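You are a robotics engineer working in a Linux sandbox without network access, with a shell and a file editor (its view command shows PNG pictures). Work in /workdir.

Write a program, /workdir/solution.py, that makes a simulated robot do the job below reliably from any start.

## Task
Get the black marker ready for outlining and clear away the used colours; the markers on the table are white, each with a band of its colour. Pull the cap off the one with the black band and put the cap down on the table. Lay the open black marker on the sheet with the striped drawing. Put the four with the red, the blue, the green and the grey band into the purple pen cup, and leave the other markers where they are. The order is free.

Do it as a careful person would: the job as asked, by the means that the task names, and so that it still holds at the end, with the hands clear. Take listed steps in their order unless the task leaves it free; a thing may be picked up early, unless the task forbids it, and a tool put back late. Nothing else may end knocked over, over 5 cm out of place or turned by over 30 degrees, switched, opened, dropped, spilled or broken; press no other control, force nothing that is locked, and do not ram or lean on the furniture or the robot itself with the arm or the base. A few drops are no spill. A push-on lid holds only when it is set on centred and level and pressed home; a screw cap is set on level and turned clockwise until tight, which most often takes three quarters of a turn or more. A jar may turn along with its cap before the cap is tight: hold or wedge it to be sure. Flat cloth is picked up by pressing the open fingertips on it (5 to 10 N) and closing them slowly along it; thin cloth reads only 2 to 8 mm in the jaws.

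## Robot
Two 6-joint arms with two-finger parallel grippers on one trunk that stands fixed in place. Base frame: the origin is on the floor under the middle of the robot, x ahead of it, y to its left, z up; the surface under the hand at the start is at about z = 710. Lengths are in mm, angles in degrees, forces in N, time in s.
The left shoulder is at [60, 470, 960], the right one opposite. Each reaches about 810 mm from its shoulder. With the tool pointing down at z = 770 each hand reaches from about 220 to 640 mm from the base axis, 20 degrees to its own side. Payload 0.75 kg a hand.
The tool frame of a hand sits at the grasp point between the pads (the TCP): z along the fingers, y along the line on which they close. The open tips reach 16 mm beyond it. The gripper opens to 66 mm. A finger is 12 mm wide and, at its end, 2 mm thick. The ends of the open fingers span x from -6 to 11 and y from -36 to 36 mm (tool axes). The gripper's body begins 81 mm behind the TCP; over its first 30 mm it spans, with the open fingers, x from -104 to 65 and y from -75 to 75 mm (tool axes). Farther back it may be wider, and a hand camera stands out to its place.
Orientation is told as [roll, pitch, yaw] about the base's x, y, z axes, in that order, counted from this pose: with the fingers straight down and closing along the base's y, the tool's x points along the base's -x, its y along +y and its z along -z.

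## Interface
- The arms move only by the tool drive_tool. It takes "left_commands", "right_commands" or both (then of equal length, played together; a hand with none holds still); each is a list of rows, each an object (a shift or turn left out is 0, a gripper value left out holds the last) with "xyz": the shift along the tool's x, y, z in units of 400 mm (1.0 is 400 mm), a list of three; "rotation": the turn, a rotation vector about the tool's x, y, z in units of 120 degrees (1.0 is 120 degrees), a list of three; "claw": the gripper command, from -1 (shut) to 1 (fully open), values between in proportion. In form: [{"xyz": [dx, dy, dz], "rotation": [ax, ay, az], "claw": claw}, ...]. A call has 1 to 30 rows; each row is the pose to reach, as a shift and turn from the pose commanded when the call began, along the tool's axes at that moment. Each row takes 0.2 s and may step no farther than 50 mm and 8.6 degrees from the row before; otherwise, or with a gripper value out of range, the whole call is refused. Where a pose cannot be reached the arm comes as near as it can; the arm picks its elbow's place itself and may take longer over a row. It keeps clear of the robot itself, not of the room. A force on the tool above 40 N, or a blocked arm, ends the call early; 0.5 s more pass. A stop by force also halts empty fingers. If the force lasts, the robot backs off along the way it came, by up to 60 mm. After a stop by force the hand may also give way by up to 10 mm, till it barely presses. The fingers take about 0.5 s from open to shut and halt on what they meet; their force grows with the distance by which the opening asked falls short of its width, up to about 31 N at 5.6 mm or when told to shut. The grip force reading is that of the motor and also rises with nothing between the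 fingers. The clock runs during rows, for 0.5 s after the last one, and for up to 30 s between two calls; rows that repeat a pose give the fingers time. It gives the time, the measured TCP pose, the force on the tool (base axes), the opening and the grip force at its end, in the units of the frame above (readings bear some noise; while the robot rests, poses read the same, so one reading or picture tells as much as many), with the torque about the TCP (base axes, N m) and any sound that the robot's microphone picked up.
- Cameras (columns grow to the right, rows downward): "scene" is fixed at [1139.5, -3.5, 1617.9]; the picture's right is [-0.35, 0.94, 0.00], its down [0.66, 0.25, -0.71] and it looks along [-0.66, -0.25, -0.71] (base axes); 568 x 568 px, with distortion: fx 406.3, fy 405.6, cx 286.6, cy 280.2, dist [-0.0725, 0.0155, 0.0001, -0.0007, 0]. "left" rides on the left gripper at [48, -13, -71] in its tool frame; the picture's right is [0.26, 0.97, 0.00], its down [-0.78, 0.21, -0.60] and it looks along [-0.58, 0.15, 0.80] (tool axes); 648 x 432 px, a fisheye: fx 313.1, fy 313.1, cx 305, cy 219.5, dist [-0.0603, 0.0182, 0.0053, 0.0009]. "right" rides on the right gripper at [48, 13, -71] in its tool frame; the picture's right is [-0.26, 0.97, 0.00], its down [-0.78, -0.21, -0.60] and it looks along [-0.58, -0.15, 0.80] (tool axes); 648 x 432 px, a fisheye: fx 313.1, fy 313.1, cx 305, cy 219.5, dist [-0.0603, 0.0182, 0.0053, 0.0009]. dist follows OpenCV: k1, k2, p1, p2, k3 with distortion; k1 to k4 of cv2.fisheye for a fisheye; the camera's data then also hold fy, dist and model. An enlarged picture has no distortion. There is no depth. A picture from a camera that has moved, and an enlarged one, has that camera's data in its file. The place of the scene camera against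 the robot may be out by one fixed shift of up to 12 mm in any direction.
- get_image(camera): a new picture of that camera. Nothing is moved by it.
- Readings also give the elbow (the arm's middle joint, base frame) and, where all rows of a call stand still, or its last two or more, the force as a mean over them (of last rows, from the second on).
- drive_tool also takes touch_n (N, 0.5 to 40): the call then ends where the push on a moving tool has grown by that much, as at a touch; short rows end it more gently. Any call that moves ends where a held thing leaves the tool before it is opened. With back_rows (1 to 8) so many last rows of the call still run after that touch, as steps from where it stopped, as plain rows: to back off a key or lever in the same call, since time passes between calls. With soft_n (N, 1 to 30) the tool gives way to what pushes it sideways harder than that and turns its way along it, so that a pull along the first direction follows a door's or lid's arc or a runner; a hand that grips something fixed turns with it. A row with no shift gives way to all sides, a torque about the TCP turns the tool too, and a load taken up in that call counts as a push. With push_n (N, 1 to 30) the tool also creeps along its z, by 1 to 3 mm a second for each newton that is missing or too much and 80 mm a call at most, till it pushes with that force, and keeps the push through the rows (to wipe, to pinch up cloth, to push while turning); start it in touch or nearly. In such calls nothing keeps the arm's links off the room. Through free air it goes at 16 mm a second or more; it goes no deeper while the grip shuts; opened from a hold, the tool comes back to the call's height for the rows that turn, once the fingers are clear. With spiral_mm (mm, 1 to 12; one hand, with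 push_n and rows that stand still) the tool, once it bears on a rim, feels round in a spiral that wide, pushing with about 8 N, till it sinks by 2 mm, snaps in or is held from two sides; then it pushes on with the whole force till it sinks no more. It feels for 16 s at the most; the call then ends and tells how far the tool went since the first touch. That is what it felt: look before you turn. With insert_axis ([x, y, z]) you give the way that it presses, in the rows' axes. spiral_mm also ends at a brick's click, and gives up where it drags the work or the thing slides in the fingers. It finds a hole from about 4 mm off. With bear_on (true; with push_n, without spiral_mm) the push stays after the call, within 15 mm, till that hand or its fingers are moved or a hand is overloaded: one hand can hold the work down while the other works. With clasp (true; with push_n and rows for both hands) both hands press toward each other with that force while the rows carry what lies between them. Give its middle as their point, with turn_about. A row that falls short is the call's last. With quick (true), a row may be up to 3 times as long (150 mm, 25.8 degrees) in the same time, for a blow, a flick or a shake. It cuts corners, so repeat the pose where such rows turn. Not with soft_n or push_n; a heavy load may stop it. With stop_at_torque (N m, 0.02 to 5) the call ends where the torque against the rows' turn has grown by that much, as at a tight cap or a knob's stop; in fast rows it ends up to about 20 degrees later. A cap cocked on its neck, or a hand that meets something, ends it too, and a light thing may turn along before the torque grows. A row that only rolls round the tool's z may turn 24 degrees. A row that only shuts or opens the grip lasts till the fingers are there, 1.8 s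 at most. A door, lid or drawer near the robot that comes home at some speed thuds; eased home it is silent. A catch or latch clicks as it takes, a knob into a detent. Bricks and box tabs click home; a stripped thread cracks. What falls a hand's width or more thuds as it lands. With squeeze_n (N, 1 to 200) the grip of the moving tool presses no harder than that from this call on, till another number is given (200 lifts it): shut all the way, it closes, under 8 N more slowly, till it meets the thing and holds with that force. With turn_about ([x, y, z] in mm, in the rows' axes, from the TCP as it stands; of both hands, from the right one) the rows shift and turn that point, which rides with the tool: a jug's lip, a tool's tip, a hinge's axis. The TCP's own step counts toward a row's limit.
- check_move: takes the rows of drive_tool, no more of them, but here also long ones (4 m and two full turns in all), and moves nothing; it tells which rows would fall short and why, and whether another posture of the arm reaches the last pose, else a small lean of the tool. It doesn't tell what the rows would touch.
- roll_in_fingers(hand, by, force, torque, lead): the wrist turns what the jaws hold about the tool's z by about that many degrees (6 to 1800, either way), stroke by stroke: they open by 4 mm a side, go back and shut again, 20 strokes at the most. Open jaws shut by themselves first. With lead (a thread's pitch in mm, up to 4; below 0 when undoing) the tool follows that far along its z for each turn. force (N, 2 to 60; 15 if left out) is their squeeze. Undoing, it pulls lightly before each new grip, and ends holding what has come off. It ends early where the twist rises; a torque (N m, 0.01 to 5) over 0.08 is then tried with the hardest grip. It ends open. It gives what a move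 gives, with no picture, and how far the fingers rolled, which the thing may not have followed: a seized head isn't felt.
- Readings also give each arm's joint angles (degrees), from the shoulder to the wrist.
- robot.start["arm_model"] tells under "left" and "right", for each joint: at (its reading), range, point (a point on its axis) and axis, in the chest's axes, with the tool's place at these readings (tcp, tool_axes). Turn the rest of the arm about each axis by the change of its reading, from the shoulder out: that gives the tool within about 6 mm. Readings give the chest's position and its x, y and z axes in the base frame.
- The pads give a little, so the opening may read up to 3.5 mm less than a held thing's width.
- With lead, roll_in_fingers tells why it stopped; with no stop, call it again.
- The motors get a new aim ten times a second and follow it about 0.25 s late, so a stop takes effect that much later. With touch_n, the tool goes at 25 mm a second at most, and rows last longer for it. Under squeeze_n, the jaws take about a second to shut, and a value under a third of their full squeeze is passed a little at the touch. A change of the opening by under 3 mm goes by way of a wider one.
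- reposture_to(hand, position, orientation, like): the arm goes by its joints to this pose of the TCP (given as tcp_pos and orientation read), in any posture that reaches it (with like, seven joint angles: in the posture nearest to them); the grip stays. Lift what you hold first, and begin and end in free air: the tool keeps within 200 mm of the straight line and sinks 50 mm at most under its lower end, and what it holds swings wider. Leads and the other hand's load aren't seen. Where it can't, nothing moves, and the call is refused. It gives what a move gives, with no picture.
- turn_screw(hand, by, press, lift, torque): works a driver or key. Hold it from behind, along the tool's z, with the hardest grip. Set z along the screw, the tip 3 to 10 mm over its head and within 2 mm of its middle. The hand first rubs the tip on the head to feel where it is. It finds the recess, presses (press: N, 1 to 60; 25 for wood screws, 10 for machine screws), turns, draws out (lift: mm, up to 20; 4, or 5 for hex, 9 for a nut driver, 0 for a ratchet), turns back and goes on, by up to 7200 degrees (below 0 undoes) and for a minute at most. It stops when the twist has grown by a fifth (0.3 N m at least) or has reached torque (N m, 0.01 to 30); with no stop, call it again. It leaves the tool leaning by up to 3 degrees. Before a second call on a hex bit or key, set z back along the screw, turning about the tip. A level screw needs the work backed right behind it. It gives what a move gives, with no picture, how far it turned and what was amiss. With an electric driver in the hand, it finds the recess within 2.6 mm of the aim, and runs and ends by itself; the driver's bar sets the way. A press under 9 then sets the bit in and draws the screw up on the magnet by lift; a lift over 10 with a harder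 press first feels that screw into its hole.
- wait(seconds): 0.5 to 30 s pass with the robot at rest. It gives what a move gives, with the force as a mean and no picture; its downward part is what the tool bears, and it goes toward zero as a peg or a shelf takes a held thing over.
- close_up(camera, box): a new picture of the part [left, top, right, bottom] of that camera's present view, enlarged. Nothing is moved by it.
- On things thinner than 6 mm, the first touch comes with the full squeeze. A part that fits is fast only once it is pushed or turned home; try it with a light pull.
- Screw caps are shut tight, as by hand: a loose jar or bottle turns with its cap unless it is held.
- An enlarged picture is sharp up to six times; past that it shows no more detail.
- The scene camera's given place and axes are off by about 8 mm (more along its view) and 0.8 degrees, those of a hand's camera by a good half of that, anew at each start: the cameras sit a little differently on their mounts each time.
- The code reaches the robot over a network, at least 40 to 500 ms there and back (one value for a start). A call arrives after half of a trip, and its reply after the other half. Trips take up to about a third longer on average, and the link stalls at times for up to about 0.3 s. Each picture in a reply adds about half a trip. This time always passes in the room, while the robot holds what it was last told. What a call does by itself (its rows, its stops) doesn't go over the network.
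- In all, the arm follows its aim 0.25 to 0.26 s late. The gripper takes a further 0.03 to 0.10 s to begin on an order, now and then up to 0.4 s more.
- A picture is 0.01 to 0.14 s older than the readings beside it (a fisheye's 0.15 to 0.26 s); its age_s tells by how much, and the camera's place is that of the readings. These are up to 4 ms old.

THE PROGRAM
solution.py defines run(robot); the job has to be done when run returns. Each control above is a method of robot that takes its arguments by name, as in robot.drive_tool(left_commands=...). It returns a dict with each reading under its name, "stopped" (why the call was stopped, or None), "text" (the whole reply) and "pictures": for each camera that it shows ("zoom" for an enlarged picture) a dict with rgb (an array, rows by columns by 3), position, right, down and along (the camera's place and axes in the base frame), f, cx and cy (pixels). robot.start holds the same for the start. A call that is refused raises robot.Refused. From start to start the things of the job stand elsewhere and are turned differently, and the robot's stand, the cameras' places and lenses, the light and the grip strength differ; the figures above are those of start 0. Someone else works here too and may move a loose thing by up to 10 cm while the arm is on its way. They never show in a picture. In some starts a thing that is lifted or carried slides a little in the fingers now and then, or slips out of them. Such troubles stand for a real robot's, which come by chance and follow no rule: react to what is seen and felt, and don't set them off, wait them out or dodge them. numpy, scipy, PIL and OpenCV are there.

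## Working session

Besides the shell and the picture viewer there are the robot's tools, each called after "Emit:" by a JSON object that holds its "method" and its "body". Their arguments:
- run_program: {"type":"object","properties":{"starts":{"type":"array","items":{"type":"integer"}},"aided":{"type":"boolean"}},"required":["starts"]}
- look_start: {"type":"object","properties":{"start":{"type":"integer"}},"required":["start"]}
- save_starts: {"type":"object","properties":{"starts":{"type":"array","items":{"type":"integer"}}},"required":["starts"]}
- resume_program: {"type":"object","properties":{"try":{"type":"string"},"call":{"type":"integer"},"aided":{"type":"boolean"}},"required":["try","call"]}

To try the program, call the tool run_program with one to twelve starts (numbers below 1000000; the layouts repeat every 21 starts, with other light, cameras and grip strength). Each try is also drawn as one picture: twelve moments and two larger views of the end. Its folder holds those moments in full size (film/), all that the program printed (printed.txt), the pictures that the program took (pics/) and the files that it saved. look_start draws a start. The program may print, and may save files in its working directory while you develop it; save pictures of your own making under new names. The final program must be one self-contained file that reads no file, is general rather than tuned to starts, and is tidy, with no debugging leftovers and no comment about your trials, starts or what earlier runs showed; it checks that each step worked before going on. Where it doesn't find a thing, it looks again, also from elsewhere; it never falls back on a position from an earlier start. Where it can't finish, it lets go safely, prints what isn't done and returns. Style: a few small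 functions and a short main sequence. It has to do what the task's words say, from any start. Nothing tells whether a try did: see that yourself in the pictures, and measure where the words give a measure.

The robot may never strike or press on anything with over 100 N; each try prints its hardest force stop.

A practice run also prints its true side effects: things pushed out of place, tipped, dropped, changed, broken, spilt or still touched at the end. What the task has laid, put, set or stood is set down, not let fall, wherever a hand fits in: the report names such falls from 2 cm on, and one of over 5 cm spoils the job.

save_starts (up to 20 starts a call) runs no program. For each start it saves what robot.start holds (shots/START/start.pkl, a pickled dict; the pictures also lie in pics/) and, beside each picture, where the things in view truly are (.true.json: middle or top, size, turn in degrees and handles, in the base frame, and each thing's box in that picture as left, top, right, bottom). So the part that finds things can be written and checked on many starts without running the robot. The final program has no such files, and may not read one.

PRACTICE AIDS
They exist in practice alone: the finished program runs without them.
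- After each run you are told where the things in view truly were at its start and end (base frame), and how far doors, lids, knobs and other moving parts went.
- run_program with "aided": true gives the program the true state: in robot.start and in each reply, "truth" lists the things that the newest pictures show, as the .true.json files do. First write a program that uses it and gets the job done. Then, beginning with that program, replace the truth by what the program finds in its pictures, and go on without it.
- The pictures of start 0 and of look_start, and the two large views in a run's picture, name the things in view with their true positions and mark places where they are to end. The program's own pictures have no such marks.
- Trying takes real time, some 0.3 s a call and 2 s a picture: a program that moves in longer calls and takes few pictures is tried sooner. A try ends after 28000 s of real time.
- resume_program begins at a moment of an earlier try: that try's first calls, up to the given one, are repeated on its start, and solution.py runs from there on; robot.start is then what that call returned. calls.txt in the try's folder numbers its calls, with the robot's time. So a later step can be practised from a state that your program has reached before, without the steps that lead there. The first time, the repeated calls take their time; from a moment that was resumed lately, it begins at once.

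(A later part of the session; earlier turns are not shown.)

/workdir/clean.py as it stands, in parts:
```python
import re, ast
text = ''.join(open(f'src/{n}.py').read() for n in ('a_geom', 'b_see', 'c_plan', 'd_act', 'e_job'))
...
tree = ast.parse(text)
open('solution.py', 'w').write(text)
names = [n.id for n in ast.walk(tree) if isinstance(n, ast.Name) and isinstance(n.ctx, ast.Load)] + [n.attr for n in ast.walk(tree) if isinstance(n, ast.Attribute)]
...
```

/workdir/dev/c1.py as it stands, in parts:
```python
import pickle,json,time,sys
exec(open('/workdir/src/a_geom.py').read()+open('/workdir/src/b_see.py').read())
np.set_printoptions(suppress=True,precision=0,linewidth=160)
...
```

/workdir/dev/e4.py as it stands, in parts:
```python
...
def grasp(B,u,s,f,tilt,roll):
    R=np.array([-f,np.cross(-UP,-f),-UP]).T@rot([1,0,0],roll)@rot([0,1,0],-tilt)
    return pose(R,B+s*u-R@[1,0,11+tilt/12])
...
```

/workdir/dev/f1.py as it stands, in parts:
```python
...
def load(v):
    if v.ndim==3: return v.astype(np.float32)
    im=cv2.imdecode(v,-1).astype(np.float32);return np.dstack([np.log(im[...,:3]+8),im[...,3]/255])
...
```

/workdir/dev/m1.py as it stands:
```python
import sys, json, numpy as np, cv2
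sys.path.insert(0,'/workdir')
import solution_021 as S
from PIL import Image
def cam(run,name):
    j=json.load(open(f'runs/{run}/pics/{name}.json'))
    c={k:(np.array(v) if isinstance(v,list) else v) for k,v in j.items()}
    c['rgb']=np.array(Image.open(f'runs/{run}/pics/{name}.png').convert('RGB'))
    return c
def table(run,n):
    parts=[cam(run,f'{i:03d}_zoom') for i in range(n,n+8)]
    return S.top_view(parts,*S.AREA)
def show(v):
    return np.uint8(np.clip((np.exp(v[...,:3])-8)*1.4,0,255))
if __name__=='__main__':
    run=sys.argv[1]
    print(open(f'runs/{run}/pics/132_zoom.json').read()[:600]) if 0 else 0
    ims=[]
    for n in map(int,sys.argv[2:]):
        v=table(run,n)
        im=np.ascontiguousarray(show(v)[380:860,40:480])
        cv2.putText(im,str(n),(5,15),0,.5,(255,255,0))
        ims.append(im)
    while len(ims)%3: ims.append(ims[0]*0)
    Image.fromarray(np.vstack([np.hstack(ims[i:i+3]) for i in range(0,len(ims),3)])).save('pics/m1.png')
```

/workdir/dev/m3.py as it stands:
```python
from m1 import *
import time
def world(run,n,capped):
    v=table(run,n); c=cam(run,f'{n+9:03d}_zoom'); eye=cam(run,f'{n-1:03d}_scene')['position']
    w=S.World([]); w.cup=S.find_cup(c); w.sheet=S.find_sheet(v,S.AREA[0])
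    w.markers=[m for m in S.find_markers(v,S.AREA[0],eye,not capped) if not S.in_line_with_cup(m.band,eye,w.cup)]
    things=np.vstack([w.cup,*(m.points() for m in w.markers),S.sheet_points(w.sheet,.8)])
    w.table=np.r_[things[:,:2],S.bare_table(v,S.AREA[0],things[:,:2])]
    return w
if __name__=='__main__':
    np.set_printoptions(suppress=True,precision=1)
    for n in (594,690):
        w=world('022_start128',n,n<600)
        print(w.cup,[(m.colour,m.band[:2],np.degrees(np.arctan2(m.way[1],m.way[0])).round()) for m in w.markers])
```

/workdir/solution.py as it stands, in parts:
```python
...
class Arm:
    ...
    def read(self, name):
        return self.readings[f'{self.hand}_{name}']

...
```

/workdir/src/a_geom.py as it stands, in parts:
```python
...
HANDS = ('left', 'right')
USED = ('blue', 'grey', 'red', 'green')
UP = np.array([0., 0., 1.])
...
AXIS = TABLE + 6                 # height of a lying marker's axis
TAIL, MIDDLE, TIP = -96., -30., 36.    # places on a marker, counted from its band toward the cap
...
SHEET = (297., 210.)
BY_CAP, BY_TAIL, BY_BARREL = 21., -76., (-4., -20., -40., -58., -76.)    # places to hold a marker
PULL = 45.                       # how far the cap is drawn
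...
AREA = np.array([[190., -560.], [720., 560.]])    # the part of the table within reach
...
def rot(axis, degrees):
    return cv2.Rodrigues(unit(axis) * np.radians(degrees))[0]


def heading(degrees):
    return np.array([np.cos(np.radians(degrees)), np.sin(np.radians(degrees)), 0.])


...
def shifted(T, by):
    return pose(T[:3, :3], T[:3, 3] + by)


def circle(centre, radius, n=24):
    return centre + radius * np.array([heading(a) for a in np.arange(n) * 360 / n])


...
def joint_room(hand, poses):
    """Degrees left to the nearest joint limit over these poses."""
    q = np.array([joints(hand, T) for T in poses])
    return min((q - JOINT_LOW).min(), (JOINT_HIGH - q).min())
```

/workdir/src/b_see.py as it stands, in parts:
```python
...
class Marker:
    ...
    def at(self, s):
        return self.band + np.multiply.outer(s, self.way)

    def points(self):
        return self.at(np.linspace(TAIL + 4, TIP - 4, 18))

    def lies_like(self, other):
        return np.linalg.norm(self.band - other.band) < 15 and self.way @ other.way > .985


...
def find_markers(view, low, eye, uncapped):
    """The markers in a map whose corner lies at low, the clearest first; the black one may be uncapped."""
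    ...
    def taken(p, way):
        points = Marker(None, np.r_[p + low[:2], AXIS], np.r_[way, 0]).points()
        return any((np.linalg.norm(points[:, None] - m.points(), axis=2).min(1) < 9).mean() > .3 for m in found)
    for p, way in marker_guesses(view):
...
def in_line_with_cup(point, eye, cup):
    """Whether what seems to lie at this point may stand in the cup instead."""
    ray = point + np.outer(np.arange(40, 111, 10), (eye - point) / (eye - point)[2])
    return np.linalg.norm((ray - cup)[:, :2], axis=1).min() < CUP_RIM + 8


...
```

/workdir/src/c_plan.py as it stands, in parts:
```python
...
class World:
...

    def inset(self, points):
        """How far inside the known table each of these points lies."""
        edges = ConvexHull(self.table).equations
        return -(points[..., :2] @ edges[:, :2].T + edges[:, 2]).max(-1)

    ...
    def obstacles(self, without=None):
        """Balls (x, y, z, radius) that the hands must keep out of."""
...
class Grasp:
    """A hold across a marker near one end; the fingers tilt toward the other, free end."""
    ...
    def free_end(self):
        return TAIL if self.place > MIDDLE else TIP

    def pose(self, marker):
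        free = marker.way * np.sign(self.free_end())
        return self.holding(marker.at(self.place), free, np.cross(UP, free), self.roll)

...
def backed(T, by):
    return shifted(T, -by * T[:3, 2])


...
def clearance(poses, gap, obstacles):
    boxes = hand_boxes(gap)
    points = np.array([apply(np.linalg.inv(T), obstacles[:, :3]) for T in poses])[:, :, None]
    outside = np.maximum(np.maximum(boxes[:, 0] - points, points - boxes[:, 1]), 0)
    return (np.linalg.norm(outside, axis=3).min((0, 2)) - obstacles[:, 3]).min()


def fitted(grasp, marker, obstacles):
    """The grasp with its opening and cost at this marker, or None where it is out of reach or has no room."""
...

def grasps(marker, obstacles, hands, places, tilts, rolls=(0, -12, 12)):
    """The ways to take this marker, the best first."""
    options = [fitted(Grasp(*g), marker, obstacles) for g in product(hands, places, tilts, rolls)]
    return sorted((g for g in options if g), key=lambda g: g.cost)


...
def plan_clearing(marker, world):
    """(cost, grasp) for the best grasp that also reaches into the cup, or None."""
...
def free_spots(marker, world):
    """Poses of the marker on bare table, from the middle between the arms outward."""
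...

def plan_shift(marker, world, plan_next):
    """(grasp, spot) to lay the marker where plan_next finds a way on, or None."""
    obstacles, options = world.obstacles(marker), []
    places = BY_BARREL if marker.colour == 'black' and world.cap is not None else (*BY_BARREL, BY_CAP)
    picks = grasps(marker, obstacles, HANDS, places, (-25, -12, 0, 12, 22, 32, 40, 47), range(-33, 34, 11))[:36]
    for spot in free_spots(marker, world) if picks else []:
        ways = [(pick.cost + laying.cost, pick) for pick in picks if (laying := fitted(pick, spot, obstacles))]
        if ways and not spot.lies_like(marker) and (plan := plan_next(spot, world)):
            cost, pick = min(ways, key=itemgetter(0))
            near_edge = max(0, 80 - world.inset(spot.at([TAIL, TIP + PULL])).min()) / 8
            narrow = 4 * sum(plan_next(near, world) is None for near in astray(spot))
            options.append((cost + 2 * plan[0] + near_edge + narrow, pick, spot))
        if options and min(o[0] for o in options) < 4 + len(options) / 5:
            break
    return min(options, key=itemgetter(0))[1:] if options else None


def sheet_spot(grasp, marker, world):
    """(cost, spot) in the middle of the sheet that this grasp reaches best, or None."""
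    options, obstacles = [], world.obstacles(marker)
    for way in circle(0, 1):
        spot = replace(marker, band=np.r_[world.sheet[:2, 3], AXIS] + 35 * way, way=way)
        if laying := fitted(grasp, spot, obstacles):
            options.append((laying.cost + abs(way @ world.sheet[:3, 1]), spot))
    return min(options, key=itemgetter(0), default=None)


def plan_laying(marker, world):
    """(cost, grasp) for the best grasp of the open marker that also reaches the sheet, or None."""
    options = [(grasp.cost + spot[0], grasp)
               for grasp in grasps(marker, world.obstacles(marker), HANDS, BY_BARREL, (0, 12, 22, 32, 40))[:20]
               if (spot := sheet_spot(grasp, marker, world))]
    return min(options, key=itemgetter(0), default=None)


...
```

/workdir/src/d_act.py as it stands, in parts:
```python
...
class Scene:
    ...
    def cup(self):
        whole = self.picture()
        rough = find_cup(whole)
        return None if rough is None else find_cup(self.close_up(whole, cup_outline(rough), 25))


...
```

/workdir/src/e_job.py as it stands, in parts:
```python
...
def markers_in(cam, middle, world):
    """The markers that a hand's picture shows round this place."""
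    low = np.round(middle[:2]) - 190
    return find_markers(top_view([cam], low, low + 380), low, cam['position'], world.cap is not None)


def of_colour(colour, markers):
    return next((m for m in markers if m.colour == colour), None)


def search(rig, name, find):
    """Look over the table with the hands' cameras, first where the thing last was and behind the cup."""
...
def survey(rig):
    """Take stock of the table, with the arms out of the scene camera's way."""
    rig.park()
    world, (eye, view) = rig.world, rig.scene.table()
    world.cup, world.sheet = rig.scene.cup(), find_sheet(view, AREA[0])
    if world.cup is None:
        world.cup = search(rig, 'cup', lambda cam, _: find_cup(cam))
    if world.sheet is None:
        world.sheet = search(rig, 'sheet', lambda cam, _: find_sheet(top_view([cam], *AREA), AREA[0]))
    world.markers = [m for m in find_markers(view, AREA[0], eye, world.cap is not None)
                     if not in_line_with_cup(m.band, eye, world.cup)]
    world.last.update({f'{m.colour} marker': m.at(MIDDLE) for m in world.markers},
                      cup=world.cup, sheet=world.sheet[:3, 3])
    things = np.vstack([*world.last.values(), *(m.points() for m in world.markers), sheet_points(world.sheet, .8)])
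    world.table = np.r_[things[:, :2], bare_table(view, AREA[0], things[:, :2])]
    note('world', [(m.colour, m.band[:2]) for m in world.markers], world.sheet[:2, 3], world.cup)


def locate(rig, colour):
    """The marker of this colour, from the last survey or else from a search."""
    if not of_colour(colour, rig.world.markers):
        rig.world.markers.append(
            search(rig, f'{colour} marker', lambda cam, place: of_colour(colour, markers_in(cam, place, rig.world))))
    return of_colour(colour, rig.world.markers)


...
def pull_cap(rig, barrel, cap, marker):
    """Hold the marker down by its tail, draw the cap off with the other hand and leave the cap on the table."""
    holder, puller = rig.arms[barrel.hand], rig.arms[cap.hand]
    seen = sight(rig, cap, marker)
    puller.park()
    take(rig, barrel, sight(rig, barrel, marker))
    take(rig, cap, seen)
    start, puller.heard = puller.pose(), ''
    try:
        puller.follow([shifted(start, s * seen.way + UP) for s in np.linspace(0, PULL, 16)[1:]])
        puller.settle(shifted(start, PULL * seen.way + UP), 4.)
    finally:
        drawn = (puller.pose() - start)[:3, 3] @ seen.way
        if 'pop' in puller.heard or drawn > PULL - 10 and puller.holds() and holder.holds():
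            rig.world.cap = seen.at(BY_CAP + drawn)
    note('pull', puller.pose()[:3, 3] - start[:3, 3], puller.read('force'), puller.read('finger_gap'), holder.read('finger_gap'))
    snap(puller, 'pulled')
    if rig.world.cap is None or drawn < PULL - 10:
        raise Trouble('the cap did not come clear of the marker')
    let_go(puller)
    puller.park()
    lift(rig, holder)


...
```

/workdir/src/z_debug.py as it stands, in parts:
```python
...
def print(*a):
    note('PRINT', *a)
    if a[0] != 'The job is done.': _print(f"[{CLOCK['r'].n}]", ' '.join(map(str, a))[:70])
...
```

View /workdir/pics/m1.png

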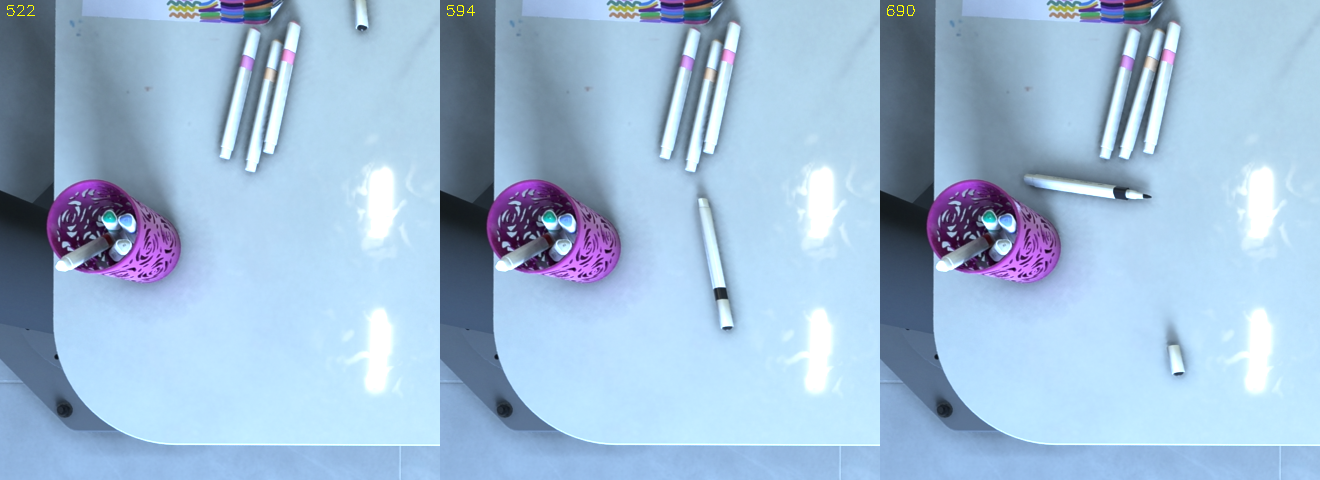

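```bash
cd /workdir; nproc; free -g | head -2; cp -r src src_bak_021; grep -n "note(\|snap(" src/*.py | grep -v z_debug | cut -c1-200; grep -n "free_end\|Grasp(" src/*.py | cut -c1-190; cat > dev/m4.py <<'E'
from m3 import *
from itertools import product
np.set_printoptions(suppress=True,precision=1)
w=world('022_start128',690,False); w.cap=np.array([520,170,716.])
m=S.of_colour('black',w.markers); obs=w.obstacles(m)
for hand,place,tilt in product(S.HANDS,S.BY_BARREL,(-25,-12,0,12,22)):
    g=S.Grasp(hand,place,tilt,0); T=g.pose(m); path=[S.shifted(T,h*S.UP) for h in (0,30,65,100)]
    print(hand,place,tilt,'room',round(S.joint_room(hand,path[::2])),'clear',round(S.clearance(path,26,obs)),end=' | ')
    if tilt==22: print()
E
python3 dev/m4.py
```

```text
2
               total        used        free      shared  buff/cache   available
Mem:               3           0           3           0           0           3
src/d_act.py:68:        note('unsettled', self.pose()[:3, 3] - T[:3, 3], within, joints(self.hand, T), self.read('joint angles'))
src/d_act.py:106:        note('ease', np.array(hs), self.read('force'))
src/d_act.py:125:        note('lower', np.array(heights[-5:]), np.array(pushes[-4:]), self.pose()[:3, 3] - bottom[:3, 3], self.read('force'))
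src/d_act.py:270:    note('calibration', errors, misfit, [len(s[3]) for s in sights], len(again), len(before[0]))
src/e_job.py:28:            note('search', name, place, found)
src/e_job.py:51:    note('world', [(m.colour, m.band[:2]) for m in world.markers], world.sheet[:2, 3], world.cup)
src/e_job.py:69:        note('sight', marker.colour, grasp, [(m.colour, m.band - marker.band, np.degrees(np.cross(marker.way, m.way)[2])) for m in seen if m.colour == marker.colour or m.lies_like(mark
src/e_job.py:94:    note('tips', tips_height(arm))
src/e_job.py:111:    note('grip', arm.read('finger_gap'), arm.read('grip_force'), arm.pose()[:3, 3] - grasp.pose(marker)[:3, 3])
src/e_job.py:120:    note('inland', way, rig.world.inset(arm.held[1].at(MIDDLE)))
src/e_job.py:142:    snap(rig.arms[grasp.hand], 'lay')
src/e_job.py:152:    note('shift', spot)
src/e_job.py:166:        note('cup', entry, None if cup is None else cup - world.cup)
src/e_job.py:170:        snap(arm, 'over')
src/e_job.py:175:            snap(arm, 'out')
src/e_job.py:195:    note('pull', puller.pose()[:3, 3] - start[:3, 3], puller.read('force'), puller.read('finger_gap'), holder.read('finger_gap'))
src/e_job.py:196:    snap(puller, 'pulled')
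src/y_collect.py:41:                        note('touch', hand, *rec[-1][:2])
src/y_collect.py:45:                        note('back', hand, arm.pose()[:3, 3] - T[:3, 3], arm.read('force'))
src/z_faults.py:6:    FIRED.add(k); note('FAULT', k); return True
src/c_plan.py:43:    def free_end(self):
src/c_plan.py:47:        free = marker.way * np.sign(self.free_end())
src/c_plan.py:57:        return self.holding(foot + abs(self.free_end() - self.place) * up, -up, -np.cross(UP, way))
src/c_plan.py:101:    options = [fitted(Grasp(*g), marker, obstacles) for g in product(hands, places, tilts, rolls)]
src/c_plan.py:217:    near = -44 * np.sign(grasp.free_end())
src/c_plan.py:218:    poses = [backed(Grasp(grasp.hand, place, tilt, 0).pose(marker), 75 + 2 * tilt)
left -4.0 -25 room 3 clear -10 | left -4.0 -12 room -2 clear -10 | left -4.0 0 room -25 clear -10 | left -4.0 12 room -25 clear -8 | left -4.0 22 room -25 clear 5 | 
left -20.0 -25 room 5 clear -10 | left -20.0 -12 room 1 clear -10 | left -20.0 0 room -19 clear -10 | left -20.0 12 room -25 clear -10 | left -20.0 22 room -25 clear -1 | 
left -40.0 -25 room -25 clear -8 | left -40.0 -12 room -25 clear -10 | left -40.0 0 room -4 clear -10 | left -40.0 12 room 4 clear -10 | left -40.0 22 room 6 clear -10 | 
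left -58.0 -25 room -25 clear -10 | left -58.0 -12 room -25 clear -10 | left -58.0 0 room 0 clear -10 | left -58.0 12 room 6 clear -10 | left -58.0 22 room 8 clear -10 | 
left -76.0 -25 room -25 clear -10 | left -76.0 -12 room -9 clear -10 | left -76.0 0 room 3 clear -10 | left -76.0 12 room 7 clear -10 | left -76.0 22 room 9 clear -10 | 
right -4.0 -25 room 4 clear -10 | right -4.0 -12 room -8 clear -10 | right -4.0 0 room -25 clear -10 | right -4.0 12 room -25 clear -8 | right -4.0 22 room -25 clear 5 | 
right -20.0 -25 room 7 clear -10 | right -20.0 -12 room 0 clear -10 | right -20.0 0 room -25 clear -10 | right -20.0 12 room -25 clear -10 | right -20.0 22 room -25 clear -1 | 
right -40.0 -25 room -25 clear -8 | right -40.0 -12 room -25 clear -10 | right -40.0 0 room -25 clear -10 | right -40.0 12 room 4 clear -10 | right -40.0 22 room 9 clear -10 | 
right -58.0 -25 room -25 clear -10 | right -58.0 -12 room -25 clear -10 | right -58.0 0 room -2 clear -10 | right -58.0 12 room 7 clear -10 | right -58.0 22 room 11 clear -10 | 
right -76.0 -25 room -25 clear -10 | right -76.0 -12 room -25 clear -10 | right -76.0 0 room 3 clear -10 | right -76.0 12 room 10 clear -10 | right -76.0 22 room 13 clear -10 | 
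```

```bash
cd /workdir; cat > dev/m5.py <<'E'
from m3 import *
import glob, os, pickle, re
def groups(run):
    ns=sorted(int(re.match(r'\d+',os.path.basename(f)).group()) for f in glob.glob(f'runs/{run}/pics/*_zoom.png'))
    s=set(ns)
    return [n for n in ns if all(n+i in s for i in range(8)) and n-1 not in s and n+9 in s]
out=[]
for run in sorted(os.listdir('runs')):
    if run[:3] in('021','022'):
        g=groups(run)
        try:
            a,b=world(run,g[0],True),world(run,g[-1],False)
        except Exception as e: print(run,e); continue
        out.append((run,[(w.cup,w.sheet,w.table,[(m.colour,m.band,m.way) for m in w.markers]) for w in (a,b)]))
        print(run,len(g),a.cup[:2].round(),len(a.markers),len(b.markers),end='; ',flush=True)
pickle.dump(out,open('dev/worlds.pkl','wb'))
E
time python3 dev/m5.py; sed -n 28,62p src/c_plan.py
```

```text
021_start111 unsupported operand type(s) for -: 'float' and 'NoneType'
021_start112 unsupported operand type(s) for -: 'float' and 'NoneType'
021_start113 6 [ 403. -354.] 8 6; 021_start114 unsupported operand type(s) for -: 'float' and 'NoneType'
021_start115 13 [ 437. -350.] 8 4; 021_start116 unsupported operand type(s) for -: 'float' and 'NoneType'
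021_start117 unsupported operand type(s) for -: 'float' and 'NoneType'
021_start118 unsupported operand type(s) for -: 'float' and 'NoneType'
021_start119 unsupported operand type(s) for -: 'float' and 'NoneType'
021_start120 unsupported operand type(s) for -: 'float' and 'NoneType'
021_start127 12 [ 430. -347.] 8 4; 021_start129 unsupported operand type(s) for -: 'float' and 'NoneType'
022_start121 unsupported operand type(s) for -: 'float' and 'NoneType'
022_start122 unsupported operand type(s) for -: 'float' and 'NoneType'
022_start123 12 [ 456. -346.] 8 4; 022_start124 unsupported operand type(s) for -: 'float' and 'NoneType'
022_start125 unsupported operand type(s) for -: 'float' and 'NoneType'
022_start126 unsupported operand type(s) for -: 'float' and 'NoneType'
022_start128 unsupported operand type(s) for -: 'float' and 'NoneType'
022_start130 unsupported operand type(s) for -: 'float' and 'NoneType'
022_start131 unsupported operand type(s) for -: 'float' and 'NoneType'
022_start132 unsupported operand type(s) for -: 'float' and 'NoneType'
022_start133 unsupported operand type(s) for -: 'float' and 'NoneType'
022_start134 unsupported operand type(s) for -: 'float' and 'NoneType'
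        if self.cup is not None:
            parts += [(circle(self.cup + z * UP, CUP_FOOT + z / 8, 16), 10) for z in range(10, 131, 20)]
        return np.concatenate([np.c_[points, np.full(len(points), radius)] for points, radius in parts])


@dataclass
class Grasp:
    """A hold across a marker near one end; the fingers tilt toward the other, free end."""
    hand: str
    place: float
    tilt: float
    roll: float
    opening: float = 26.
    cost: float = 0.

    def free_end(self):
        return TAIL if self.place > MIDDLE else TIP

    def pose(self, marker):
        free = marker.way * np.sign(self.free_end())
        return self.holding(marker.at(self.place), free, np.cross(UP, free), self.roll)

    def holding(self, point, free, across, roll=0):
        R = np.c_[-free, across, np.cross(-free, across)] @ rot([1, 0, 0], roll) @ rot([0, 1, 0], -self.tilt)
        return pose(R, point - R @ [1, 0, 11 + abs(self.tilt) / 12])

    def over_cup(self, foot, way, lean):
        """The pose that has the free end at foot and the top leaning away from the hand."""
        up = rot(np.cross(UP, way), lean) @ UP
        return self.holding(foot + abs(self.free_end() - self.place) * up, -up, -np.cross(UP, way))


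def backed(T, by):
    return shifted(T, -by * T[:3, 2])

real	4m22.651s
user	4m30.380s
sys	0m16.782s
```

```bash
cd /workdir; sed -i 's/and n+9 in s\]/and n+9 in s and n+10 not in s]/; s/if run\[:3\] in(.021.,.022.):/if run[:3] in("022",):/' dev/m5.py; time python3 dev/m5.py
```

```text
022_start121 16 [271.  75.] 8 4; 022_start122 unsupported operand type(s) for -: 'float' and 'NoneType'
022_start123 11 [454. 114.] 8 4; 022_start124 13 [309.  66.] 8 4; 022_start125 11 [439. 129.] 7 4; 022_start126 11 [417. 109.] 7 4; 022_start128 12 [366.  65.] 8 4; 022_start130 11 [410. 179.] 7 3; 022_start131 11 [442. 130.] 7 4; 022_start132 13 [397.  85.] 7 4; 022_start133 12 [398. 188.] 8 4; 022_start134 11 [432. 127.] 8 4; 
real	2m53.570s
user	3m3.771s
sys	0m12.666s
```

```bash
cd /workdir; cat > dev/m6.py <<'E'
import sys, pickle, importlib, time, numpy as np
sys.path.insert(0,'/workdir')
S=importlib.import_module(sys.argv[1])
W=pickle.load(open('dev/worlds.pkl','rb'))
def mk(t):
    cup,sheet,table,ms=t
    return S.World([S.Marker(*m) for m in ms],cup,sheet,table)
def cases(n,seed=0):
    rng=np.random.default_rng(seed); out=[]
    while len(out)<n:
        run,(a,b)=W[rng.integers(len(W))]
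        kind=rng.choice(['used','used','used','used','capped','open'])
        w0=mk(a)
        if kind=='used':
            k=rng.integers(4); colour=S.USED[k]; m0=S.of_colour(colour,w0.markers)
            if not m0: continue
            w=mk(a); w.markers=[m for m in w.markers if m.colour not in S.USED[:k+1]]
            p,q=m0.at(S.MIDDLE),w.cup
        else:
            colour='black'; m0=S.of_colour(colour,w0.markers); w=mk(b); w.markers=[m for m in w.markers if m.colour is None]
            if not m0: continue
            spot=np.array([rng.uniform(300,500),w.cup[1]+rng.uniform(-100,50),S.AXIS])
            p,q=(m0.at(S.MIDDLE),spot) if kind=='capped' else (spot,w.sheet[:3,3])
        mid=p+(q-p)*rng.uniform()+rng.normal(0,45,3); mid[2]=S.AXIS
        way=S.heading(rng.uniform(0,360)); m=S.Marker(colour,mid-S.MIDDLE*way,way)
        pts=m.points()
        if w.inset(mid)<0 or np.linalg.norm((pts-w.cup)[:,:2],axis=1).min()<S.CUP_FOOT+6: continue
        if any(np.linalg.norm(pts[:,None]-o.points(),axis=2).min()<12 for o in w.markers): continue
        if kind=='open': w.cap=np.array([200,400,S.AXIS])
        w.markers.append(m); out.append((run,kind,w,m))
    return out
if __name__=='__main__':
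    t=time.time(); bad=[]; n=int(sys.argv[2]); stat={}
    for i,(run,kind,w,m) in enumerate(cases(n)):
        planner={'used':S.plan_clearing,'capped':S.plan_uncapping,'open':S.plan_laying}[kind]
        if planner(m,w): r='direct'
        else:
            real=S.free_spots; hit=[]
            S.free_spots=lambda *a: hit.append(1) or []
            S.plan_shift(m,w,planner); S.free_spots=real
            r='shift' if hit else 'none'
        stat[kind,r]=stat.get((kind,r),0)+1
        if r=='none':
            pts=m.points(); d=np.linalg.norm((pts-w.cup)[:,:2],axis=1)
            bad.append(i); print(i,kind,'mid',m.at(S.MIDDLE)[:2].round(),'head',round(np.degrees(np.arctan2(m.way[1],m.way[0]))),'cup',w.cup[:2].round(),'d',d.min().round(),d.max().round(),'other',min(np.linalg.norm(pts[:,None]-o.points(),axis=2).min() for o in w.markers[:-1]).round(),flush=True)
    print({f'{k[0]} {k[1]}':v for k,v in sorted(stat.items())},round(time.time()-t),'s')
E
OMP_NUM_THREADS=1 OPENBLAS_NUM_THREADS=1 python3 dev/m6.py solution_021 240
```

```text
25 used mid [414. 178.] head 26 cup [439. 129.] d 55.0 84.0 other 122.0
38 used mid [483. -22.] head 101 cup [454. 114.] d 77.0 201.0 other 24.0
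41 used mid [468.  97.] head 42 cup [410. 179.] d 100.0 124.0 other 18.0
54 capped mid [368.  10.] head -3 cup [377.  68.] d 58.0 90.0 other 42.0
58 used mid [439. 104.] head -84 cup [398. 188.] d 42.0 153.0 other 13.0
83 used mid [383. 222.] head 27 cup [410. 179.] d 51.0 84.0 other 154.0
89 used mid [230.   7.] head 5 cup [271.  75.] d 64.0 127.0 other 73.0
106 used mid [478. 140.] head -10 cup [398. 188.] d 43.0 153.0 other 71.0
107 used mid [462. 130.] head -39 cup [417. 109.] d 45.0 95.0 other 168.0
119 open mid [291.  17.] head -18 cup [309.  75.] d 61.0 87.0 other 39.0
120 used mid [224.  33.] head 177 cup [271.  75.] d 44.0 116.0 other 32.0
155 used mid [472.  55.] head 24 cup [397.  85.] d 57.0 132.0 other 58.0
163 used mid [505. 121.] head -66 cup [439. 129.] d 58.0 112.0 other 108.0
175 used mid [540.  65.] head 141 cup [417. 109.] d 75.0 191.0 other 167.0
187 used mid [339.  91.] head 131 cup [309.  66.] d 39.0 74.0 other 56.0
188 used mid [438.  69.] head 163 cup [432. 127.] d 54.0 100.0 other 17.0
192 capped mid [581.  37.] head 138 cup [433. 128.] d 114.0 235.0 other 146.0
203 used mid [471.  90.] head 8 cup [410. 179.] d 96.0 147.0 other 24.0
212 used mid [223.  71.] head -64 cup [271.  75.] d 46.0 92.0 other 29.0
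228 capped mid [271.  18.] head 158 cup [309.  75.] d 68.0 102.0 other 61.0
238 used mid [521. 145.] head 138 cup [442. 130.] d 64.0 128.0 other 170.0
{'capped direct': 2, 'capped none': 3, 'capped shift': 38, 'open direct': 46, 'open none': 1, 'open shift': 3, 'used direct': 97, 'used none': 17, 'used shift': 33} 60 s
```

```bash
cd /workdir; python3 - <<'E'
import re
p='src/c_plan.py'; s=open(p).read()
s=s.replace('''    """A hold across a marker near one end; the fingers tilt toward the other, free end."""
    hand: str
    place: float
''','''    """A hold across a marker at a place; the fingers tilt toward the free end."""
    hand: str
    place: float
    free_end: float
''')
s=s.replace('''    def free_end(self):
        return TAIL if self.place > MIDDLE else TIP

''','')
s=s.replace('free_end()','free_end')
s=s.replace('''def grasps(marker, obstacles, hands, places, tilts, rolls=(0, -12, 12)):''','''def grasps(marker, obstacles, hands, holds, tilts, rolls=(0, -12, 12)):''')
s=s.replace('''    options = [fitted(Grasp(*g), marker, obstacles) for g in product(hands, places, tilts, rolls)]''','''    options = [fitted(Grasp(hand, *hold, tilt, roll), marker, obstacles)
               for hand, hold, tilt, roll in product(hands, holds, tilts, rolls)]''')
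s=s.replace('''    places = BY_BARREL if marker.colour == 'black' and world.cap is not None else (*BY_BARREL, BY_CAP)
    picks = grasps(marker, obstacles, HANDS, places,''','''    holds = BY_BARREL if marker.colour == 'black' and world.cap is not None else (*BY_BARREL, *BY_ENDS)
    picks = grasps(marker, obstacles, HANDS, holds,''')
s=s.replace("Grasp(grasp.hand, place, tilt, 0).pose(marker)","Grasp(grasp.hand, place, TAIL if place > MIDDLE else TIP, tilt, 0).pose(marker)")
open(p,'w').write(s)
p='src/a_geom.py'; s=open(p).read()
s=s.replace("BY_CAP, BY_TAIL, BY_BARREL = 21., -76., (-4., -20., -40., -58., -76.)    # places to hold a marker","BY_CAP, BY_TAIL = (21., TAIL), (-76., TIP)     # where to hold a marker, and the end that is left free\nBY_BARREL = tuple(product((-4., -22., -40., -58., -76.), (TAIL, TIP)))\nBY_ENDS = tuple(product((21.,), (TAIL, TIP)))")
open(p,'w').write(s)
p='src/e_job.py'; s=open(p).read()
s=s.replace("seen.at(BY_CAP + drawn)","seen.at(cap.place + drawn)")
open(p,'w').write(s)
E
sed -i "s/open('solution.py', 'w')/open(sys.argv[1] if len(sys.argv) > 1 else 'solution.py', 'w')/; s/^import re, ast/import re, ast, sys/" clean.py; python3 clean.py cand.py; grep -n "BY_CAP\|BY_TAIL" cand.py; OMP_NUM_THREADS=1 OPENBLAS_NUM_THREADS=1 python3 dev/m6.py cand 240
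```

```text
unused ['_', '__init__', 'run']
undefined ['trouble']
long [] 1141
22:BY_CAP, BY_TAIL = (21., TAIL), (-76., TIP)     # where to hold a marker, and the end that is left free
504:    for grasp in grasps(marker, world.obstacles(marker), HANDS, (BY_CAP, BY_TAIL), (12, 22, 32, 40)):
518:    caps = grasps(marker, obstacles, [hand for hand in HANDS if hand != holder], [BY_CAP], tilts)
524:                        for barrel in grasps(marker, crowded, [holder], [BY_TAIL], tilts)]
25 used mid [414. 178.] head 26 cup [439. 129.] d 55.0 84.0 other 122.0
38 used mid [483. -22.] head 101 cup [454. 114.] d 77.0 201.0 other 24.0
41 used mid [468.  97.] head 42 cup [410. 179.] d 100.0 124.0 other 18.0
54 capped mid [368.  10.] head -3 cup [377.  68.] d 58.0 90.0 other 42.0
58 used mid [439. 104.] head -84 cup [398. 188.] d 42.0 153.0 other 13.0
83 used mid [383. 222.] head 27 cup [410. 179.] d 51.0 84.0 other 154.0
89 used mid [230.   7.] head 5 cup [271.  75.] d 64.0 127.0 other 73.0
107 used mid [462. 130.] head -39 cup [417. 109.] d 45.0 95.0 other 168.0
119 open mid [291.  17.] head -18 cup [309.  75.] d 61.0 87.0 other 39.0
120 used mid [224.  33.] head 177 cup [271.  75.] d 44.0 116.0 other 32.0
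163 used mid [505. 121.] head -66 cup [439. 129.] d 58.0 112.0 other 108.0
187 used mid [339.  91.] head 131 cup [309.  66.] d 39.0 74.0 other 56.0
188 used mid [438.  69.] head 163 cup [432. 127.] d 54.0 100.0 other 17.0
192 capped mid [581.  37.] head 138 cup [433. 128.] d 114.0 235.0 other 146.0
212 used mid [223.  71.] head -64 cup [271.  75.] d 46.0 92.0 other 29.0
228 capped mid [271.  18.] head 158 cup [309.  75.] d 68.0 102.0 other 61.0
{'capped direct': 2, 'capped none': 3, 'capped shift': 38, 'open direct': 46, 'open none': 1, 'open shift': 3, 'used direct': 97, 'used none': 12, 'used shift': 38} 93 s
```

```bash
cd /workdir; python3 - <<'E'
p='src/c_plan.py'; s=open(p).read()
old=s[s.index('def plan_shift('):s.index('    for spot in free_spots(marker, world) if picks')]
new='''def any_grasps(marker, world):
    """Every way to take this marker, the best first."""
    holds = BY_BARREL if marker.colour == 'black' and world.cap is not None else BY_BARREL + BY_CAP_ANYHOW
    return grasps(marker, world.obstacles(marker), HANDS, holds, (-25, -12, 0, 12, 22, 32, 40, 47), range(-33, 34, 11))


def plan_shift(marker, world, plan_next):
    """(grasp, spot) to lay the marker where plan_next finds a way on, or None."""
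    obstacles, picks, options = world.obstacles(marker), any_grasps(marker, world)[:36], []
'''
s=s.replace(old,new)
s=s.replace('''def sheet_spot(''','''def plan_push(marker, world):
    """(grasp, start, shift) for the shut fingertips to swing an end of the marker within reach, or None."""
    obstacles, options = world.obstacles(marker), []
    for (place, pivot), turn in product(((TAIL + 8, -3), (BY_CAP[0] - 6, -60)), (-15, 15, -30, 30)):
        way = rot(UP, turn) @ marker.way
        after = replace(marker, band=marker.at(pivot) - pivot * way, way=way)
        side = np.cross(UP, marker.way) * np.sign(turn * (place - pivot))
        start, shift = marker.at(place) - 17 * side, (8 + abs((place - pivot) * np.tan(np.radians(turn)))) * side
        if world.inset(after.at([TAIL, TIP])).min() < min(0, world.inset(marker.at([TAIL, TIP])).min()):
            continue
        ways = []
        for hand, way, tilt, roll in product(HANDS, circle(0, 1, 12), (-25, 0, 22, 40), (-35, 0, 35)):
            grasp, spot = Grasp(hand, 0, TIP, tilt, roll), replace(marker, band=start, way=way)
            path = [shifted(grasp.pose(spot), by) for by in (0, 30 * UP, 65 * UP, 100 * UP, shift, shift + 45 * UP)]
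            room = joint_room(hand, path)
            if room > 2 and (free := clearance(path, 0, obstacles)) > 2:
                ways.append((min(room, 10) + min(free, 15), grasp, spot))
        if ways:
            options.append((len(any_grasps(after, world)), len(ways), place, turn, max(w[0] for w in ways)))
    return options


def sheet_spot(''')
open(p,'w').write(s)
p='src/a_geom.py'; s=open(p).read()
s=s.replace("BY_ENDS =","BY_CAP_ANYHOW =")
open(p,'w').write(s)
E
python3 clean.py cand.py; cat > dev/m7.py <<'E'
from m6 import *
C=cases(240)
for i in (25,38,41,54,58,83,89,107,119,120,163,187,188,192,212,228):
    run,kind,w,m=C[i]; t=time.time()
    o=S.plan_push(m,w)
    print(i,[(a,b,int(c),d,int(e)) for a,b,c,d,e in o],round(time.time()-t),flush=True)
E
OMP_NUM_THREADS=1 OPENBLAS_NUM_THREADS=1 python3 dev/m7.py cand
```

```text
unused ['_', '__init__', 'plan_push', 'run']
undefined ['trouble']
long [] 1167
25 [(12, 6, -88, -15, 15), (10, 8, -88, 15, 23), (18, 1, -88, 30, 13), (6, 9, 15, -15, 15)] 6
38 [] 3
41 [] 3
54 [(14, 3, -88, 15, 15), (30, 3, -88, 30, 15), (6, 1, 15, 15, 15)] 4
58 [] 3
83 [(6, 3, -88, -15, 16), (0, 6, -88, 15, 15), (14, 2, -88, 30, 15)] 7
89 [] 5
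107 [] 4
119 [] 2
120 [] 5
163 [] 4
187 [] 4
188 [(0, 1, -88, 15, 4)] 5
192 [] 1
212 [] 2
228 [(27, 3, -88, -15, 12), (46, 3, -88, -30, 12)] 4
```

```bash
cd /workdir; python3 - <<'E'
import pickle,glob
d=pickle.load(open(sorted(glob.glob('shots/*/start.pkl'))[0],'rb'))
m=d['arm_model']['left']
print([(j['range']) for j in (m['joints'] if isinstance(m,dict) and 'joints' in m else m)])
E
cat > dev/m8.py <<'E'
from m6 import *
from itertools import product
C=cases(240)
for i in (25,38,41,54,58,83,89,107,119,120,163,187,188,192,212,228):
    run,kind,w,m=C[i]; obs=w.obstacles(m); best=[]
    holds=S.BY_BARREL+(S.BY_CAP_ANYHOW if kind!='open' else ())+((-88,S.TIP),(-88,S.TAIL))+(((30,S.TIP),(30,S.TAIL)) if kind!='open' else ())
    thin=obs.copy(); 
    for hand,hold,tilt,roll in product(S.HANDS,holds,(-35,-25,-12,0,12,22,32,40,47),range(-33,34,11)):
        g=S.Grasp(hand,*hold,tilt,roll); path=[S.shifted(g.pose(m),h*S.UP) for h in (0,30,65,100)]
        room=S.joint_room(hand,path[::2])
        if room>0:
            a=S.clearance(path,21,obs[obs[:,3]==7]); b=S.clearance(path,21,obs[obs[:,3]==10]); c=S.clearance(path,21,obs[obs[:,3]>10])
            best.append((round(min(a,b,c),1),round(a),round(b),round(c),round(room),hand[0],hold[0],hold[1],tilt,roll))
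    best.sort(reverse=True)
    print(i,len(best),*[' '.join(str(x) for x in b)+' |' for b in best[:3]],flush=True)
E
OMP_NUM_THREADS=1 OPENBLAS_NUM_THREADS=1 python3 dev/m8.py cand
```

```text
25 787 9.4 153 9 266 2 l 30 -96.0 47 -22 | 7.6 152 8 252 12 l 30 36.0 -35 33 | 6.7 152 7 249 5 l 30 -96.0 40 -22 |
38 438 -0.8 1 -1 208 3 r 30 -96.0 -25 -11 | -1.0 -1 75 242 1 r -88 -96.0 0 0 | -1.0 -1 34 241 1 r -88 36.0 0 0 |
41 567 9.7 85 10 302 0 l 30 36.0 -35 11 | 5.0 76 5 295 1 l 21.0 36.0 -35 11 | 4.4 85 4 280 3 l 30 -96.0 32 -11 |
54 837 10.1 128 10 27 6 l -88 36.0 22 -22 | 10.1 128 10 27 4 r -88 36.0 22 -22 | 7.5 132 7 10 20 l -88 36.0 32 0 |
58 608 -1.1 -1 32 175 1 r -22.0 36.0 -35 -11 | -1.6 0 -2 171 2 l -22.0 -96.0 22 11 | -2.0 -2 13 154 2 r -22.0 36.0 -25 -22 |
83 843 6.9 99 7 13 25 l -88 36.0 40 -11 | 4.9 79 5 24 20 l -88 36.0 40 -22 | 4.2 62 4 32 15 l -88 36.0 40 -33 |
89 1274 -2.5 56 -3 3 18 r -40.0 36.0 -12 -33 | -5.3 75 -5 2 4 r -22.0 36.0 0 -33 | -6.3 34 -6 8 20 r -58.0 36.0 -25 -33 |
107 491 -6.0 143 -6 279 5 l 30 36.0 12 33 | -6.0 143 -6 251 5 l 30 -96.0 -12 -33 | -6.7 144 -7 272 7 l 21.0 36.0 12 33 |
119 873 -2.7 -2 -3 101 0 r -4.0 -96.0 40 33 | -4.6 5 -5 112 12 r -4.0 36.0 -35 -33 | -4.6 -3 -5 127 2 r -4.0 -96.0 47 22 |
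120 1300 -10.0 35 -10 -9 20 l 21.0 -96.0 -35 33 | -10.0 35 -10 -10 1 l 21.0 36.0 32 -22 | -10.0 32 -10 2 24 l -4.0 -96.0 -25 33 |
163 392 -5.0 132 -5 238 14 l -88 36.0 47 33 | -7.3 130 -7 246 14 l -88 36.0 40 33 | -7.5 130 -8 223 18 l -88 36.0 47 22 |
187 875 5.8 158 6 27 10 l 30 -96.0 47 33 | 3.9 157 4 46 14 l 30 -96.0 40 33 | 2.6 156 3 22 17 l 30 36.0 -35 -33 |
188 556 4.7 12 5 221 1 r -76.0 -96.0 0 -33 | 2.9 12 3 174 1 r -76.0 36.0 0 33 | -2.5 2 -2 193 4 r -88 -96.0 12 -33 |
192 142 -0.9 118 -1 309 1 l -22.0 -96.0 32 22 | -1.0 92 -1 271 0 l -40.0 -96.0 32 0 | -3.3 73 -3 244 0 l -40.0 -96.0 32 -11 |
212 1140 -6.9 -3 -7 45 16 r 30 -96.0 47 -11 | -7.0 -5 -7 13 14 r 30 -96.0 40 11 | -7.0 -7 -7 20 16 r 30 -96.0 47 11 |
228 1161 6.1 25 6 99 19 r -88 -96.0 -25 -33 | 4.7 12 5 119 12 r -88 -96.0 -35 -22 | 4.3 15 4 92 14 r -88 36.0 32 22 |Traceback (most recent call last):
  File "<stdin>", line 4, in <module>
TypeError: string indices must be integers, not 'str'
```

```bash
cd /workdir; cp src_bak_021/*.py src/; python3 - <<'E'
p='src/c_plan.py'; s=open(p).read()
def rep(a,b,n=1):
    global s
    assert s.count(a)>=1,a
    s=s.replace(a,b)
rep('''    """A hold across a marker near one end; the fingers tilt toward the other, free end."""
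    hand: str
    place: float
''','''    """A hold across a marker at a place; the fingers tilt toward the free end."""
    hand: str
    place: float
    free_end: float
''')
rep('''    def free_end(self):
        return TAIL if self.place > MIDDLE else TIP

''','')
rep('free_end()','free_end')
rep('hands, places, tilts, rolls=(0, -12, 12)):','hands, holds, tilts, rolls=(0, -12, 12)):')
rep('''    options = [fitted(Grasp(*g), marker, obstacles) for g in product(hands, places, tilts, rolls)]''',
'''    options = [fitted(Grasp(hand, *hold, tilt, roll), marker, obstacles)
               for hand, hold, tilt, roll in product(hands, holds, tilts, rolls) if abs(tilt) + abs(roll) < STEEPEST]''')
old=s[s.index('def plan_shift('):s.index('    for spot in free_spots(marker, world) if picks')]
rep(old,'''def best_spot(picks, marker, world, plan_next):
    """(grasp, spot) to lay the marker with one of these grasps where plan_next finds a way on, or None."""
    obstacles, options = world.obstacles(marker), []
''')
rep('''def sheet_spot(''','''def plan_shift(marker, world, plan_next):
    """The best (grasp, spot) with a usual hold, else with any, else with one that may brush a neighbour; or None."""
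    uncapped = marker.colour == 'black' and world.cap is not None
    for holds, slack in (((*BY_BARREL, BY_CAP), 0), (ANYHOW, 0), (ANYHOW, 6)):
        picks = grasps(marker, world.obstacles(marker) - [0, 0, 0, slack], HANDS,
                       [hold for hold in holds if hold[0] < 0 or not uncapped],
                       (-35, -25, -12, 0, 12, 22, 32, 40, 47), range(-33, 34, 11))
        if plan := best_spot(picks[:36], marker, world, plan_next):
            return plan
    return None


def sheet_spot(''')
rep('''    near = -44 * np.sign(grasp.free_end)
    poses = [backed(Grasp(grasp.hand, place, tilt, 0).pose(marker), 75 + 2 * tilt)
             for place, tilt in product((near, -near), (12, 25, 0, 40))]''','''    holds = sorted(((44, TAIL), (-44, TIP)), key=lambda hold: hold[1] != grasp.free_end)
    poses = [backed(Grasp(grasp.hand, *hold, tilt, 0).pose(marker), 75 + 2 * tilt)
             for hold, tilt in product(holds, (12, 25, 0, 40))]''')
rep('''    def inset(self, points):''','''    def take_in(self, found, kept):
        """Know of the found markers, and of the kept ones that are not among them."""
        self.markers = found + [m for m in kept if not any(m.overlaps(other) for other in found)]

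    def inset(self, points):''')
open(p,'w').write(s)

p='src/a_geom.py'; s=open(p).read()
rep("BY_CAP, BY_TAIL, BY_BARREL = 21., -76., (-4., -20., -40., -58., -76.)    # places to hold a marker",
"""BY_CAP, BY_TAIL = (21., TAIL), (-76., TIP)     # holds: a place on the marker and the end that is left free
BY_BARREL = ((-4., TAIL), (-20., TAIL), (-40., TIP), (-58., TIP), BY_TAIL)
ANYHOW = tuple(product((28., 19., -4., -22., -40., -58., -76., -86.), (TAIL, TIP)))
STEEPEST = 69.                   # tilt and roll together, beyond which the hand's body would meet the table""")
open(p,'w').write(s)

p='src/b_see.py'; s=open(p).read()
rep('''    def lies_like(self, other):''','''    def overlaps(self, other):
        return (np.linalg.norm(self.points()[:, None] - other.points(), axis=2).min(1) < 9).mean() > .3

    def lies_like(self, other):''')
rep('''        points = Marker(None, np.r_[p + low[:2], AXIS], np.r_[way, 0]).points()
        return any((np.linalg.norm(points[:, None] - m.points(), axis=2).min(1) < 9).mean() > .3 for m in found)''',
'''        return any(map(Marker(None, np.r_[p + low[:2], AXIS], np.r_[way, 0]).overlaps, found))''')
open(p,'w').write(s)

p='src/e_job.py'; s=open(p).read()
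rep("seen.at(BY_CAP + drawn)","seen.at(cap.place + drawn)")
rep('''    world.markers = [m for m in find_markers(view, AREA[0], eye, world.cap is not None)
                     if not in_line_with_cup(m.band, eye, world.cup)]
''','''    found = find_markers(view, AREA[0], eye, world.cap is not None)
    world.take_in([m for m in found if not in_line_with_cup(m.band, eye, world.cup)],
                  [m for m in world.markers if m.colour is None])      # these stay, but may get covered
''')
rep('''        rig.world.markers.append(
            search(rig, f'{colour} marker', lambda cam, place: of_colour(colour, markers_in(cam, place, rig.world))))
''','''        found = search(rig, f'{colour} marker', lambda cam, place: of_colour(colour, markers_in(cam, place, rig.world)))
        rig.world.take_in([found], rig.world.markers)
''')
open(p,'w').write(s)
E
python3 clean.py cand.py; diff solution.py cand.py | grep -c '^[<>]'
cat > dev/m9.py <<'E'
from m3 import *
import cand as C
np.set_printoptions(suppress=True,precision=0)
def conv(w): return C.World([C.Marker(m.colour,m.band,m.way) for m in w.markers],w.cup,w.sheet,w.table)
w=conv(world('021_start117',132,True))
print([(m.colour,m.band[:2]) for m in w.markers])
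for n in (200,274):
    b=conv(world('021_start117',n,True)); print(n,[(m.colour,m.band[:2]) for m in b.markers])
    m=C.of_colour('blue',b.markers); print(' old',C.plan_clearing(m,b) or C.plan_shift(m,b,C.plan_clearing))
    w.take_in(b.markers,[m for m in w.markers if m.colour is None]); print(len(w.markers),' new',C.plan_clearing(m,w) or C.plan_shift(m,w,C.plan_clearing))
w=conv(world('022_start128',690,False)); w.cap=np.array([520,170,716.]); m=C.of_colour('black',w.markers)
print(C.plan_laying(m,w),C.plan_shift(m,w,C.plan_laying))
E
time OMP_NUM_THREADS=1 OPENBLAS_NUM_THREADS=1 python3 dev/m9.py
```

```text
unused ['_', '__init__', 'run']
undefined ['trouble']
long [] 1159
65
[('black', array([ 517., -170.])), ('green', array([306., 239.])), ('red', array([325., -21.])), (None, array([ 447., -108.])), ('blue', array([506., -86.])), (None, array([ 405., -102.])), ('grey', array([513., -33.])), (None, array([428., -89.]))]
200 [('black', array([ 517., -170.])), ('green', array([306., 239.])), ('red', array([325., -21.])), ('blue', array([451., -79.])), (None, array([ 405., -102.])), ('grey', array([513., -33.]))]
 old (np.float64(9.660230188102927), Grasp(hand='right', place=21.0, free_end=-96.0, tilt=12, roll=12, opening=36, cost=np.float64(6.764208440902162)))
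8  new (Grasp(hand='right', place=-40.0, free_end=36.0, tilt=-12, roll=0, opening=36, cost=np.float64(4.740350424060495)), Marker(colour='blue', band=array([ 540., -275.,  716.]), way=array([0., 1., 0.])))
274 [('black', array([ 517., -170.])), ('green', array([306., 239.])), ('red', array([325., -21.])), ('blue', array([451., -80.])), (None, array([ 405., -102.])), ('grey', array([513., -33.]))]
 old (np.float64(9.483537128204805), Grasp(hand='right', place=21.0, free_end=-96.0, tilt=12, roll=12, opening=36, cost=np.float64(6.589844028733696)))
8  new (Grasp(hand='right', place=-40.0, free_end=36.0, tilt=-12, roll=0, opening=36, cost=np.float64(4.639726102934979)), Marker(colour='blue', band=array([ 540., -275.,  716.]), way=array([0., 1., 0.])))
None None
real	1m59.261s
user	1m58.880s
sys	0m3.418s
```

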